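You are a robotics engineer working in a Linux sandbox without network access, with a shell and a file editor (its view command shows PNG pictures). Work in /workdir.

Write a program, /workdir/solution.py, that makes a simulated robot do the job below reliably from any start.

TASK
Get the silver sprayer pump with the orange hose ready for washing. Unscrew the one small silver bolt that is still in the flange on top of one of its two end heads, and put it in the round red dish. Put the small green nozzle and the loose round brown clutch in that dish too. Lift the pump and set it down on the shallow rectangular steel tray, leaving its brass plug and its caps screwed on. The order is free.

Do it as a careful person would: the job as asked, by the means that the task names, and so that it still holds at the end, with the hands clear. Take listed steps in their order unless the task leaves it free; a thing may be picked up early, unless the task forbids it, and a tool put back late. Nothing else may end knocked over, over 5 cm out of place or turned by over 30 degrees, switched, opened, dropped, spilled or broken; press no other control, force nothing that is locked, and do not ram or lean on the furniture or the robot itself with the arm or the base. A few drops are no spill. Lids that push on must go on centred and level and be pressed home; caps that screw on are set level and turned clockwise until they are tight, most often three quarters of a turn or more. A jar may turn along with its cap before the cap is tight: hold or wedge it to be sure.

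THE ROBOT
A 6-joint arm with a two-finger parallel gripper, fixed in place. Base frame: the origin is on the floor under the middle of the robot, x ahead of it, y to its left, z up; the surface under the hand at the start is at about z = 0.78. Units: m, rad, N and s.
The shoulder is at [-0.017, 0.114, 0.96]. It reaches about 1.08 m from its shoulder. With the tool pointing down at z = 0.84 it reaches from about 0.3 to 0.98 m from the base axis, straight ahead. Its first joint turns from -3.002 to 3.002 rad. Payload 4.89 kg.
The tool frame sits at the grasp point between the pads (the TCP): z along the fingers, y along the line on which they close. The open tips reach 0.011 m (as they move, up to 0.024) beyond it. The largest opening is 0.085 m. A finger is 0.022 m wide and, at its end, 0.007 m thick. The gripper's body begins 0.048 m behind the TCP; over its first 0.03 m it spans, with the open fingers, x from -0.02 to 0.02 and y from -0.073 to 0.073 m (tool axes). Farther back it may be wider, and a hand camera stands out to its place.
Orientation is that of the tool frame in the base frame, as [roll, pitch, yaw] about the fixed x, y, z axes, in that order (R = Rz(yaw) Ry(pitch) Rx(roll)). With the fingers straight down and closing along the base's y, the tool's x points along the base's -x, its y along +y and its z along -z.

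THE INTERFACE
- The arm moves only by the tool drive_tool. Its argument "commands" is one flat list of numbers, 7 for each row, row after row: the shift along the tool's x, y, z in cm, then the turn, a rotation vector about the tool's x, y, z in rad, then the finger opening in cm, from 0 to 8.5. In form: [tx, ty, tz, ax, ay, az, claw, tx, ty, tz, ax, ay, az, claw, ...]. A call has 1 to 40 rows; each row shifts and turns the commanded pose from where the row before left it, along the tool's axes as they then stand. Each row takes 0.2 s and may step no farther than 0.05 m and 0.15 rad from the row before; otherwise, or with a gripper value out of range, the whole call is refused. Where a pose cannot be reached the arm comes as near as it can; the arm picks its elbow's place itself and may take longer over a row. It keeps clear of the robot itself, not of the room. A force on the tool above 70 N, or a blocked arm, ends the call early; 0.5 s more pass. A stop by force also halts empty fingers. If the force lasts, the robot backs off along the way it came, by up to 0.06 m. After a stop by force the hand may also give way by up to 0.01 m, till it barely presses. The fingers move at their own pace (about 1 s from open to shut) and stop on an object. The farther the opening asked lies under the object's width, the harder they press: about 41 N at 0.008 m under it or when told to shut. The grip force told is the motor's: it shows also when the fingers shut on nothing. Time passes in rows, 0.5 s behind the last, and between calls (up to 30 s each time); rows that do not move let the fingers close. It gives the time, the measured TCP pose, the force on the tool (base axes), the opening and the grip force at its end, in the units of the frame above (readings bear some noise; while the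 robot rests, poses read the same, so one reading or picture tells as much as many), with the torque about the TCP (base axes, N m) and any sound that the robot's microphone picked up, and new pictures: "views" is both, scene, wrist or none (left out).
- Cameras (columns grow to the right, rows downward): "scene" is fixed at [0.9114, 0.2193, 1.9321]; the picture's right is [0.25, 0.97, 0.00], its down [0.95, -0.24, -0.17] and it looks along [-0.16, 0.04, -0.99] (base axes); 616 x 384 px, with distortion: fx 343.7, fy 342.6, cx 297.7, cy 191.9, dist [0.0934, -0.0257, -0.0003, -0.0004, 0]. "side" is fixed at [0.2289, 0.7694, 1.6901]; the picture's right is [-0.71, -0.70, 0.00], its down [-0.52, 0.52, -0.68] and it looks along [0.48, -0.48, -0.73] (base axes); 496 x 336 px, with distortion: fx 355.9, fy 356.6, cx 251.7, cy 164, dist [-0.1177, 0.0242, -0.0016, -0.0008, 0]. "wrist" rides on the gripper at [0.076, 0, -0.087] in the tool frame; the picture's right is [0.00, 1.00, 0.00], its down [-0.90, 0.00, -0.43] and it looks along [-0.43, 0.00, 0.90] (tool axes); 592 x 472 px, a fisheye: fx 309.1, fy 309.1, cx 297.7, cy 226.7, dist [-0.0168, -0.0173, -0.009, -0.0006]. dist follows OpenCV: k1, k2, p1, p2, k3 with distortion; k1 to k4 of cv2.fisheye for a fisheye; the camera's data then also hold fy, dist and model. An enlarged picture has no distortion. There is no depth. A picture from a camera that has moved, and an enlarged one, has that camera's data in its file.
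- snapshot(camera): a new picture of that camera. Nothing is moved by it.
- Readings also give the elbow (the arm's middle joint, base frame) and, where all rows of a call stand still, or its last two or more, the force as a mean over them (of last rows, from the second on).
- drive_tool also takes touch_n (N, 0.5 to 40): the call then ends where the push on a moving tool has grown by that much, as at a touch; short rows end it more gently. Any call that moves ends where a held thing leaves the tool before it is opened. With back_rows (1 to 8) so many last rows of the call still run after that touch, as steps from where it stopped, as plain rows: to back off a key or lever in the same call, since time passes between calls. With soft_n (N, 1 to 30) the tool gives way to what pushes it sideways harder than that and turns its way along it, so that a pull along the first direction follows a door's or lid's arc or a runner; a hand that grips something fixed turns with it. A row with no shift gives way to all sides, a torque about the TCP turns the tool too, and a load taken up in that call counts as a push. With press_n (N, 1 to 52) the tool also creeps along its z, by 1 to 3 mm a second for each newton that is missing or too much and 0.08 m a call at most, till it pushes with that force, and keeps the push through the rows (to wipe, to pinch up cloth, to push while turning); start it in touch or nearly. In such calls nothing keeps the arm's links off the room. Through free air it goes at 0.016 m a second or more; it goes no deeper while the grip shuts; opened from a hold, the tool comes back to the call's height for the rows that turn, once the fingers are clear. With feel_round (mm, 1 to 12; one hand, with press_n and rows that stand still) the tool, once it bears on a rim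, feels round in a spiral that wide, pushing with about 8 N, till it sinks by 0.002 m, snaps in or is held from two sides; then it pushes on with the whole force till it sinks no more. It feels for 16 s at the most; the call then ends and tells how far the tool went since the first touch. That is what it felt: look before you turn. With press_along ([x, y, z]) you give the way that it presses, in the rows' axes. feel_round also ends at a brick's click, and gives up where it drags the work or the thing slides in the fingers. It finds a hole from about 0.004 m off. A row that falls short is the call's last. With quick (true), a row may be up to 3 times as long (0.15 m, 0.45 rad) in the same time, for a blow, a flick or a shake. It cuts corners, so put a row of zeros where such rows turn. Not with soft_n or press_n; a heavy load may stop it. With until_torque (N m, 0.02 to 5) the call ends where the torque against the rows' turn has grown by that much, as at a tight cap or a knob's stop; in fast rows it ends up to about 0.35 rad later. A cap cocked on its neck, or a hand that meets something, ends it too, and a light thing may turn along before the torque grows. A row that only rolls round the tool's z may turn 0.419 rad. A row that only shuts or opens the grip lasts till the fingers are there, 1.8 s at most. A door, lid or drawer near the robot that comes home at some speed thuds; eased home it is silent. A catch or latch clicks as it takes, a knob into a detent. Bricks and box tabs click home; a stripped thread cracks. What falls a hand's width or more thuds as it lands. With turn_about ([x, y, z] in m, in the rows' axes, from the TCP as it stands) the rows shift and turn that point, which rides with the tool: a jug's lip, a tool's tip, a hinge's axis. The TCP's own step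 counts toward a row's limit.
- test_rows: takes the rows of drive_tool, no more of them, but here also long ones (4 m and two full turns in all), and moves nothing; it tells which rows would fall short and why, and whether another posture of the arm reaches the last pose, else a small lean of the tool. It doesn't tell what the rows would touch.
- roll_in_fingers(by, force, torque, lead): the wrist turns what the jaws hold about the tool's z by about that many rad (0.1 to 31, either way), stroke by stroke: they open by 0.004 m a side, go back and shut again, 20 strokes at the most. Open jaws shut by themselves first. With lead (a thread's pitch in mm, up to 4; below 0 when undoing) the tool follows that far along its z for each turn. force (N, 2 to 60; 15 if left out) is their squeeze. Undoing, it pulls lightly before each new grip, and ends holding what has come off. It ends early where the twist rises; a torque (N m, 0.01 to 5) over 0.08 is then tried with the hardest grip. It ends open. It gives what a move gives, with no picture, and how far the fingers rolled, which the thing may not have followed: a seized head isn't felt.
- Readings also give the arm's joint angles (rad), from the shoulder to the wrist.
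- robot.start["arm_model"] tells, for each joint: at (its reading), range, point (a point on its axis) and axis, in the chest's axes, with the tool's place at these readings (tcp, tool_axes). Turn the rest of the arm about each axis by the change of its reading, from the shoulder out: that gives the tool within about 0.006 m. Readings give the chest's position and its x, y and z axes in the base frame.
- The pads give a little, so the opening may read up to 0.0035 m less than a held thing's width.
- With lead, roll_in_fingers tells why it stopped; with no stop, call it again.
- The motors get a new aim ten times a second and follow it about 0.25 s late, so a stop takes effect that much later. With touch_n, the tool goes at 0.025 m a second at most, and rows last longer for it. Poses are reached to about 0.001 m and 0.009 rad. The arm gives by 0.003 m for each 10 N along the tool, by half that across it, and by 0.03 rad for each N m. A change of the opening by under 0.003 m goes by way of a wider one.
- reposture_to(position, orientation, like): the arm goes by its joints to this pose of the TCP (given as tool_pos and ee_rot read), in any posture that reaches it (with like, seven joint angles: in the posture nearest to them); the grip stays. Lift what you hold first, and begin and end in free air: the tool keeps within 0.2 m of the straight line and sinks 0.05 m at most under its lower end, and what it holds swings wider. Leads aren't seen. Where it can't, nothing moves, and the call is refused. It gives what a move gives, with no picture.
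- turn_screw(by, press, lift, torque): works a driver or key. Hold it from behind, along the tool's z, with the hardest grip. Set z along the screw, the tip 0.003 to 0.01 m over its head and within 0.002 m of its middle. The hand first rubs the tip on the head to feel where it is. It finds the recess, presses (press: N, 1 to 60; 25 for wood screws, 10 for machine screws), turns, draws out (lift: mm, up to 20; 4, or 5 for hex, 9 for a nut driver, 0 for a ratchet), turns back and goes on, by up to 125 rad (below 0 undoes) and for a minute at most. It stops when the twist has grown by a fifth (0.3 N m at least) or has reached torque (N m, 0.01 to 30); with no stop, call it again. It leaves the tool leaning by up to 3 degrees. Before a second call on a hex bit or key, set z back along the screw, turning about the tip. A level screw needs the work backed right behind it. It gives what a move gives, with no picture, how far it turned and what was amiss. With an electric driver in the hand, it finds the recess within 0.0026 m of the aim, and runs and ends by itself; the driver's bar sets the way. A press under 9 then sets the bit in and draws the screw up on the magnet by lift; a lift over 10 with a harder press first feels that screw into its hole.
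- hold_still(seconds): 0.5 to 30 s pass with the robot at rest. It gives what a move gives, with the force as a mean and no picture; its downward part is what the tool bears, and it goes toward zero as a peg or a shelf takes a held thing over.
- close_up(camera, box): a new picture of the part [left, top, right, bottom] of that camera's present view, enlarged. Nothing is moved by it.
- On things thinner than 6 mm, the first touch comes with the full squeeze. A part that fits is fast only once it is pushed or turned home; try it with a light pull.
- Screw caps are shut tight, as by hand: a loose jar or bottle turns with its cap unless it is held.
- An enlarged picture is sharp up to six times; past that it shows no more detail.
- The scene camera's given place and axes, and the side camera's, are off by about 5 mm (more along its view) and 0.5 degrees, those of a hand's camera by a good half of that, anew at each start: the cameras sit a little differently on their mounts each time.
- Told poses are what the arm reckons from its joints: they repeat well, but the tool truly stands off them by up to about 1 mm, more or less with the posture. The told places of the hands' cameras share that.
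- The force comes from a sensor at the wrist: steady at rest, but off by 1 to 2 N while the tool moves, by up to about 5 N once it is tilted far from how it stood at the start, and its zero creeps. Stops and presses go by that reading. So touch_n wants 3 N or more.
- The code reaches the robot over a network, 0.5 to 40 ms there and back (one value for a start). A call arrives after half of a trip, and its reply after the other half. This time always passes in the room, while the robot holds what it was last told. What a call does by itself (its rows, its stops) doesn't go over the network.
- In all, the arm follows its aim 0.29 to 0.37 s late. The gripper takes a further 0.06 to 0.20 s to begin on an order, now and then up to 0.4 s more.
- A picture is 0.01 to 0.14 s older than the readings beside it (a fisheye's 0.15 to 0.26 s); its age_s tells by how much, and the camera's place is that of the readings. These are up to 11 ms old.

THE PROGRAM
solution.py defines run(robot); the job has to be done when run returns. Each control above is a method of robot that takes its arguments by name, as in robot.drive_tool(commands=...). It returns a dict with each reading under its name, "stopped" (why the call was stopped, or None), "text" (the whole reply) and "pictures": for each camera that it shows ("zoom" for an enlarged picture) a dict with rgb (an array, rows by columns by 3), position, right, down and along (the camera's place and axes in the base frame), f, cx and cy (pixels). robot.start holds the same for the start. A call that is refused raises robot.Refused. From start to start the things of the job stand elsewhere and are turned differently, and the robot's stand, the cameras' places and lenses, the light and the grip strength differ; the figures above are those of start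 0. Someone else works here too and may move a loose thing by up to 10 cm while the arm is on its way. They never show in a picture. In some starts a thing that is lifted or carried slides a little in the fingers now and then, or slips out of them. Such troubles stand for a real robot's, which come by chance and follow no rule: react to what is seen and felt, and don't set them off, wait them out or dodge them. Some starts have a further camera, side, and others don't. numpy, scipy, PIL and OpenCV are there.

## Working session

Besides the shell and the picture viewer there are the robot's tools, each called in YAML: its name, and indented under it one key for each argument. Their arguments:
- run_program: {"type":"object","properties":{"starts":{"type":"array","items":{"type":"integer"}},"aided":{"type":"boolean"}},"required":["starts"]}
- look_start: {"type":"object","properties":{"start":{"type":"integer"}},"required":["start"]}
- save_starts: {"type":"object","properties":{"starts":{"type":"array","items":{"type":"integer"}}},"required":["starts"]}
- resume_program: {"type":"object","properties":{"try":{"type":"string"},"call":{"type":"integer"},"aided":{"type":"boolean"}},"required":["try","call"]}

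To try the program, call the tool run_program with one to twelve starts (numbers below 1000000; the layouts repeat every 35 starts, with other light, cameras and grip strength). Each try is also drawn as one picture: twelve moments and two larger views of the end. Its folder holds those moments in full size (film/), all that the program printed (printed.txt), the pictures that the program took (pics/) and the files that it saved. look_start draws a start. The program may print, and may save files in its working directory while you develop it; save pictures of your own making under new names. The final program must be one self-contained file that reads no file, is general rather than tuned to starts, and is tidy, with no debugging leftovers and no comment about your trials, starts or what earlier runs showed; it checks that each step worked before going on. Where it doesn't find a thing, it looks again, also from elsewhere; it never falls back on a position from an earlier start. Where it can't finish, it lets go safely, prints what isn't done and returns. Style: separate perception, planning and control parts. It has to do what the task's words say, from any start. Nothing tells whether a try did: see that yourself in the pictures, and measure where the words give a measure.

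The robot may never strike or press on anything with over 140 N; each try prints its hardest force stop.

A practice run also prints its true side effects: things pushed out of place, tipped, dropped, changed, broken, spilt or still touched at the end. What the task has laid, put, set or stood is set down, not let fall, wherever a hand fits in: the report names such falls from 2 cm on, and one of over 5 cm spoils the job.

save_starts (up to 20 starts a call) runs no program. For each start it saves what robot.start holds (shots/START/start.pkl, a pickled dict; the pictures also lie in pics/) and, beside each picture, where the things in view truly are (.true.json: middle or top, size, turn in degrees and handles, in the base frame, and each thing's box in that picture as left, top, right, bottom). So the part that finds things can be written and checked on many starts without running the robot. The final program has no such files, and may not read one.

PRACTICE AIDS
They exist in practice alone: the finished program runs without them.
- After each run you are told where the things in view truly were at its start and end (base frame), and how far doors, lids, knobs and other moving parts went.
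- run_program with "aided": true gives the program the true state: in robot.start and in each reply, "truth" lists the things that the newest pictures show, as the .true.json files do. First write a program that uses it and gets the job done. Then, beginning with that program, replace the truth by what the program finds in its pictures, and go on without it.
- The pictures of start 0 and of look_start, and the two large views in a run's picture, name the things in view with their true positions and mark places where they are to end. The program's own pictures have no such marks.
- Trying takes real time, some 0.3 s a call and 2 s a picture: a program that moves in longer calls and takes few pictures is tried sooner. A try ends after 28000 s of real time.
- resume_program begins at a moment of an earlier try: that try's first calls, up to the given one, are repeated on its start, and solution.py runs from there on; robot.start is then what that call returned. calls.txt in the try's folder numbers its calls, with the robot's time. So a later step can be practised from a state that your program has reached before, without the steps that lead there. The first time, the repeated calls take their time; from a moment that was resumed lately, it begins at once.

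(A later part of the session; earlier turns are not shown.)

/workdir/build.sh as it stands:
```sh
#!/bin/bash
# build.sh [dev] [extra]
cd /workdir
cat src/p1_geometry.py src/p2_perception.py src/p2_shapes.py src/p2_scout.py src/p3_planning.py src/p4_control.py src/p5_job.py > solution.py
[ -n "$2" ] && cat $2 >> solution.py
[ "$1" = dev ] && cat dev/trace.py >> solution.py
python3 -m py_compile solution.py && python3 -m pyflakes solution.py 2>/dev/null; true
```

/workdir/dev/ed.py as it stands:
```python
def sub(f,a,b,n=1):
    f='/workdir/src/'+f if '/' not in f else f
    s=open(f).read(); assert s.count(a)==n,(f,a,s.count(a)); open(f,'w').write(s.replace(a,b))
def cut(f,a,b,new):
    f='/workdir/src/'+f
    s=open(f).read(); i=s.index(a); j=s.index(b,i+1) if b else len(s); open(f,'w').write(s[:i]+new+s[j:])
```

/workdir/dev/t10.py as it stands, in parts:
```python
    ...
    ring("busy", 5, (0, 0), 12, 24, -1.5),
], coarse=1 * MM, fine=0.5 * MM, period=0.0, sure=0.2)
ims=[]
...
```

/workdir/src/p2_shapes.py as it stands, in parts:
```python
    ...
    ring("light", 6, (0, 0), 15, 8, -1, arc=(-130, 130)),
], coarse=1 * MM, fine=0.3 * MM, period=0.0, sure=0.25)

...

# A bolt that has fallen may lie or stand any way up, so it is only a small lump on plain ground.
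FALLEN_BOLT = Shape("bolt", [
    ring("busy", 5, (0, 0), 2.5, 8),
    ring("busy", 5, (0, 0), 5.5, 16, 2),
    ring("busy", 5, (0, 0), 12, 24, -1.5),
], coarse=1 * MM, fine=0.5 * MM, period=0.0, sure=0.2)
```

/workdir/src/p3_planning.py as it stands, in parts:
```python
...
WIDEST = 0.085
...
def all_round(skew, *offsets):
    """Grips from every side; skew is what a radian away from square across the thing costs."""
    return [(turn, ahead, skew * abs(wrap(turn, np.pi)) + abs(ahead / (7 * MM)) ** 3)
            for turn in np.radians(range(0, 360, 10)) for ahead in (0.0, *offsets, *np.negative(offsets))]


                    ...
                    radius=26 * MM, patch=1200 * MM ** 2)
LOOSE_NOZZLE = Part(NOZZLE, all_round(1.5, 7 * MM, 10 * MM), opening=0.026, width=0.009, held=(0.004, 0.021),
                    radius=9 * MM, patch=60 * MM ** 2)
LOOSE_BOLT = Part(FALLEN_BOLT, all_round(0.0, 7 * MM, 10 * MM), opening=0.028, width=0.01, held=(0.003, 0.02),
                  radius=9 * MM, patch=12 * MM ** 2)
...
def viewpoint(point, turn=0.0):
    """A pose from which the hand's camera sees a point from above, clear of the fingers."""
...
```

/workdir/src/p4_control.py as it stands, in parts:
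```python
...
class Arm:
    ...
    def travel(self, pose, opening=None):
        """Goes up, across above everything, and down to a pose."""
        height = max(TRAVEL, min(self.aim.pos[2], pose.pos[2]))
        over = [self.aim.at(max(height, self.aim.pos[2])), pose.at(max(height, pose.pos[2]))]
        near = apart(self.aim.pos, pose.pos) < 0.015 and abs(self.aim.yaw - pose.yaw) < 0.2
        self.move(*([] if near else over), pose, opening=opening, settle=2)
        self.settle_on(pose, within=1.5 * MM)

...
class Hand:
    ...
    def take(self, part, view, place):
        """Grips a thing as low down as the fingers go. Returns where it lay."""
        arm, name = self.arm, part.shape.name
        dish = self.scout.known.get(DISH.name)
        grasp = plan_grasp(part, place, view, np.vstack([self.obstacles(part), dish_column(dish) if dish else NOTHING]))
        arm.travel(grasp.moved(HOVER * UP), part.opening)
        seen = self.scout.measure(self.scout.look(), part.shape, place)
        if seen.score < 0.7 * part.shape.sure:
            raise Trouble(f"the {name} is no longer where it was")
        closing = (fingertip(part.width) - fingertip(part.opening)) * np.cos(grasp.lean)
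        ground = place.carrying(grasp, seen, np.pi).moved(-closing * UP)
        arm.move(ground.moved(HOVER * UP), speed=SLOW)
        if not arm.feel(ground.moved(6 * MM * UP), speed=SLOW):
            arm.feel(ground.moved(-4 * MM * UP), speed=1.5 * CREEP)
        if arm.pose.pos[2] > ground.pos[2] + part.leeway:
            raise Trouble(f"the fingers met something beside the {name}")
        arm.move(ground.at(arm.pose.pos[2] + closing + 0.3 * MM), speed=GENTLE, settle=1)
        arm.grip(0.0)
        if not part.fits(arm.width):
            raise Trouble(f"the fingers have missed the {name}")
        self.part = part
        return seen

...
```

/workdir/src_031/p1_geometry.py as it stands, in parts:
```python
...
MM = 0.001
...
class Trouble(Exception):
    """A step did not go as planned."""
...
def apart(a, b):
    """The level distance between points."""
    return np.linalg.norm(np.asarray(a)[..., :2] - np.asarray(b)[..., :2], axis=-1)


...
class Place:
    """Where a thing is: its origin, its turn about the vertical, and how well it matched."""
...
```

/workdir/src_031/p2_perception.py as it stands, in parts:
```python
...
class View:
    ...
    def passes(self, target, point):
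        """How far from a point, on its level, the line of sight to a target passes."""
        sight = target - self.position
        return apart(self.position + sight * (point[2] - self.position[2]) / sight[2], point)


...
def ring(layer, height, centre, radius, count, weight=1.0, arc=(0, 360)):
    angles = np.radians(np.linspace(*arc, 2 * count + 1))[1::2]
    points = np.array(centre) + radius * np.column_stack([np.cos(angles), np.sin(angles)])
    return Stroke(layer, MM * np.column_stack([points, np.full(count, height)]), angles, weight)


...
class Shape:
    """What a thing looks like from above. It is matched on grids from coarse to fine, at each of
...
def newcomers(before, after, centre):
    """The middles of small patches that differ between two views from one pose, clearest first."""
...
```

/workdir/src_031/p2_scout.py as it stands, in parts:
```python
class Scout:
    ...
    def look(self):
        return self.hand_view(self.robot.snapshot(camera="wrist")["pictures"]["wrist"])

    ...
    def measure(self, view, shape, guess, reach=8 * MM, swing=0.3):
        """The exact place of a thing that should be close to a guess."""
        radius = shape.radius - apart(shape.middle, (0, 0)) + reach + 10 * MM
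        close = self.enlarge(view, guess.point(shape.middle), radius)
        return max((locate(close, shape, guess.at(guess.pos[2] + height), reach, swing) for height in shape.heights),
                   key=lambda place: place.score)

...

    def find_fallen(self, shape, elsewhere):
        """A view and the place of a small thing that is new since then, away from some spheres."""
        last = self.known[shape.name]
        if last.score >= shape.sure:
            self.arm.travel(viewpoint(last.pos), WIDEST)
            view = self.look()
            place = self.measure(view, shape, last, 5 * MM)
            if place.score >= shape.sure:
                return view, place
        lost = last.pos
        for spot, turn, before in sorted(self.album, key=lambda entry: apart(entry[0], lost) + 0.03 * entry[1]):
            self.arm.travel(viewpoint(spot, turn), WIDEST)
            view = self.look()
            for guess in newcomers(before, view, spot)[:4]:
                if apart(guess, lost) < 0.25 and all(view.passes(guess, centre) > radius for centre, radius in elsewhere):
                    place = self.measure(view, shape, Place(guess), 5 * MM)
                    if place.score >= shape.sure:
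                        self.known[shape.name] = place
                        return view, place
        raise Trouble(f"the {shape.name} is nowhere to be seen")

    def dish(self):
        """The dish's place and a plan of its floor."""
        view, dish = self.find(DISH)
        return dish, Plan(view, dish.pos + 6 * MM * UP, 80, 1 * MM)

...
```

View /workdir/v/a.png

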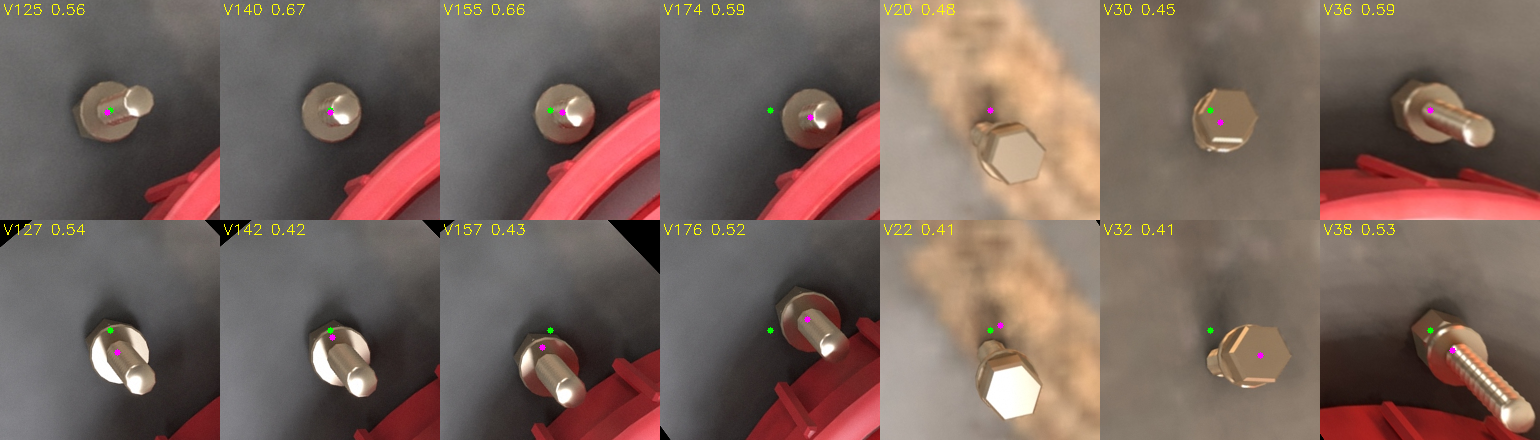

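```bash
cd /workdir && cat > /tmp/e.py <<'E'
exec(open('/workdir/dev/ed.py').read())
sub('p2_shapes','''# A bolt that has fallen may lie or stand any way up, so it is only a small lump on plain ground.
FALLEN_BOLT = Shape("bolt", [
    ring("busy", 5, (0, 0), 2.5, 8),
    ring("busy", 5, (0, 0), 5.5, 16, 2),
''','''# A bolt that has fallen may lie or stand any way up, so it is little more than a lump on plain ground.
FALLEN_BOLT = Shape("bolt", [
    ring("edge", 6, (0, 0), 6, 24, 2),
    ring("warm", 6, (0, 0), 3.5, 8),
    ring("busy", 5, (0, 0), 2.5, 8),
    ring("busy", 5, (0, 0), 5.5, 16, 2),
''')
sub('p2_shapes','period=0.0, sure=0.2)','period=0.0, sure=0.25)')
cut('p2_scout','    def find_fallen(','    def dish(','''    def fresh_lumps(self, shape, elsewhere):
        """Where a small thing was last seen, then what is new since those pictures, away from some spheres."""
        last = self.known[shape.name]
        if last.score >= shape.sure:
            yield last
        for spot, turn, before in sorted(self.album, key=lambda entry: apart(entry[0], last.pos) + 0.03 * entry[1]):
            self.arm.travel(viewpoint(spot, turn), WIDEST)
            view = self.look()
            lumps = [self.measure(view, shape, Place(guess), 5 * MM) for guess in newcomers(before, view, spot)[:4]
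                     if apart(guess, last.pos) < 0.25
                     and all(view.passes(guess, centre) > radius for centre, radius in elsewhere)]
            yield from (lump for lump in lumps if lump.score >= shape.sure)

    def find_fallen(self, shape, elsewhere):
        """A view from above of a small thing that has fallen, and its place."""
        for guess in self.fresh_lumps(shape, elsewhere):
            self.arm.travel(viewpoint(guess.pos), WIDEST)
            view = self.look()
            place = self.measure(view, shape, guess)
            if place.score >= shape.sure:
                self.known[shape.name] = place
                return view, place
        raise Trouble(f"the {shape.name} is nowhere to be seen")

''')
sub('p4_control','''        closing = (fingertip''','''        if part is LOOSE_BOLT:
            seen = place  # its height is unknown, so this slanted view cannot tell its place
        closing = (fingertip''')
sub('p3_planning','abs(ahead / (7 * MM)) ** 3','abs(ahead / (5.5 * MM)) ** 3')
sub('p3_planning','all_round(1.5, 7 * MM, 10 * MM)','all_round(1.5, 4 * MM, 7 * MM, 10 * MM)')
sub('p3_planning','all_round(0.0, 7 * MM, 10 * MM)','all_round(0.0, 4 * MM, 7 * MM, 10 * MM)')
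E
cat dev/ed.py; python3 /tmp/e.py; ./build.sh dev
```

```text
def sub(f,a,b,n=1):
    f='/workdir/src/'+f if '/' not in f else f
    s=open(f).read(); assert s.count(a)==n,(f,a,s.count(a)); open(f,'w').write(s.replace(a,b))
def cut(f,a,b,new):
    f='/workdir/src/'+f
    s=open(f).read(); i=s.index(a); j=s.index(b,i+1) if b else len(s); open(f,'w').write(s[:i]+new+s[j:])
Traceback (most recent call last):
  File "/tmp/e.py", line 2, in <module>
    sub('p2_shapes','''# A bolt that has fallen may lie or stand any way up, so it is only a small lump on plain ground.
    ~~~^^^^^^^^^^^^^^^^^^^^^^^^^^^^^^^^^^^^^^^^^^^^^^^^^^^^^^^^^^^^^^^^^^^^^^^^^^^^^^^^^^^^^^^^^^^^^^^^^^^^^^^^^^^^^^^^^
    FALLEN_BOLT = Shape("bolt", [
    ^^^^^^^^^^^^^^^^^^^^^^^^^^^^^
    ...<7 lines>...
        ring("busy", 5, (0, 0), 5.5, 16, 2),
        ^^^^^^^^^^^^^^^^^^^^^^^^^^^^^^^^^^^^
    ''')
    ^^^^
  File "<string>", line 3, in sub
FileNotFoundError: [Errno 2] No such file or directory: '/workdir/src/p2_shapes'
```

```bash
cd /workdir && sed -i "s/'\(p[0-9]_[a-z]*\)'/'\1.py'/" /tmp/e.py && python3 /tmp/e.py && ./build.sh dev && grep -n "fresh_lumps" solution.py; cp -r src src_035
```

```text
559:    def fresh_lumps(self, shape, elsewhere):
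574:        for guess in self.fresh_lumps(shape, elsewhere):
```

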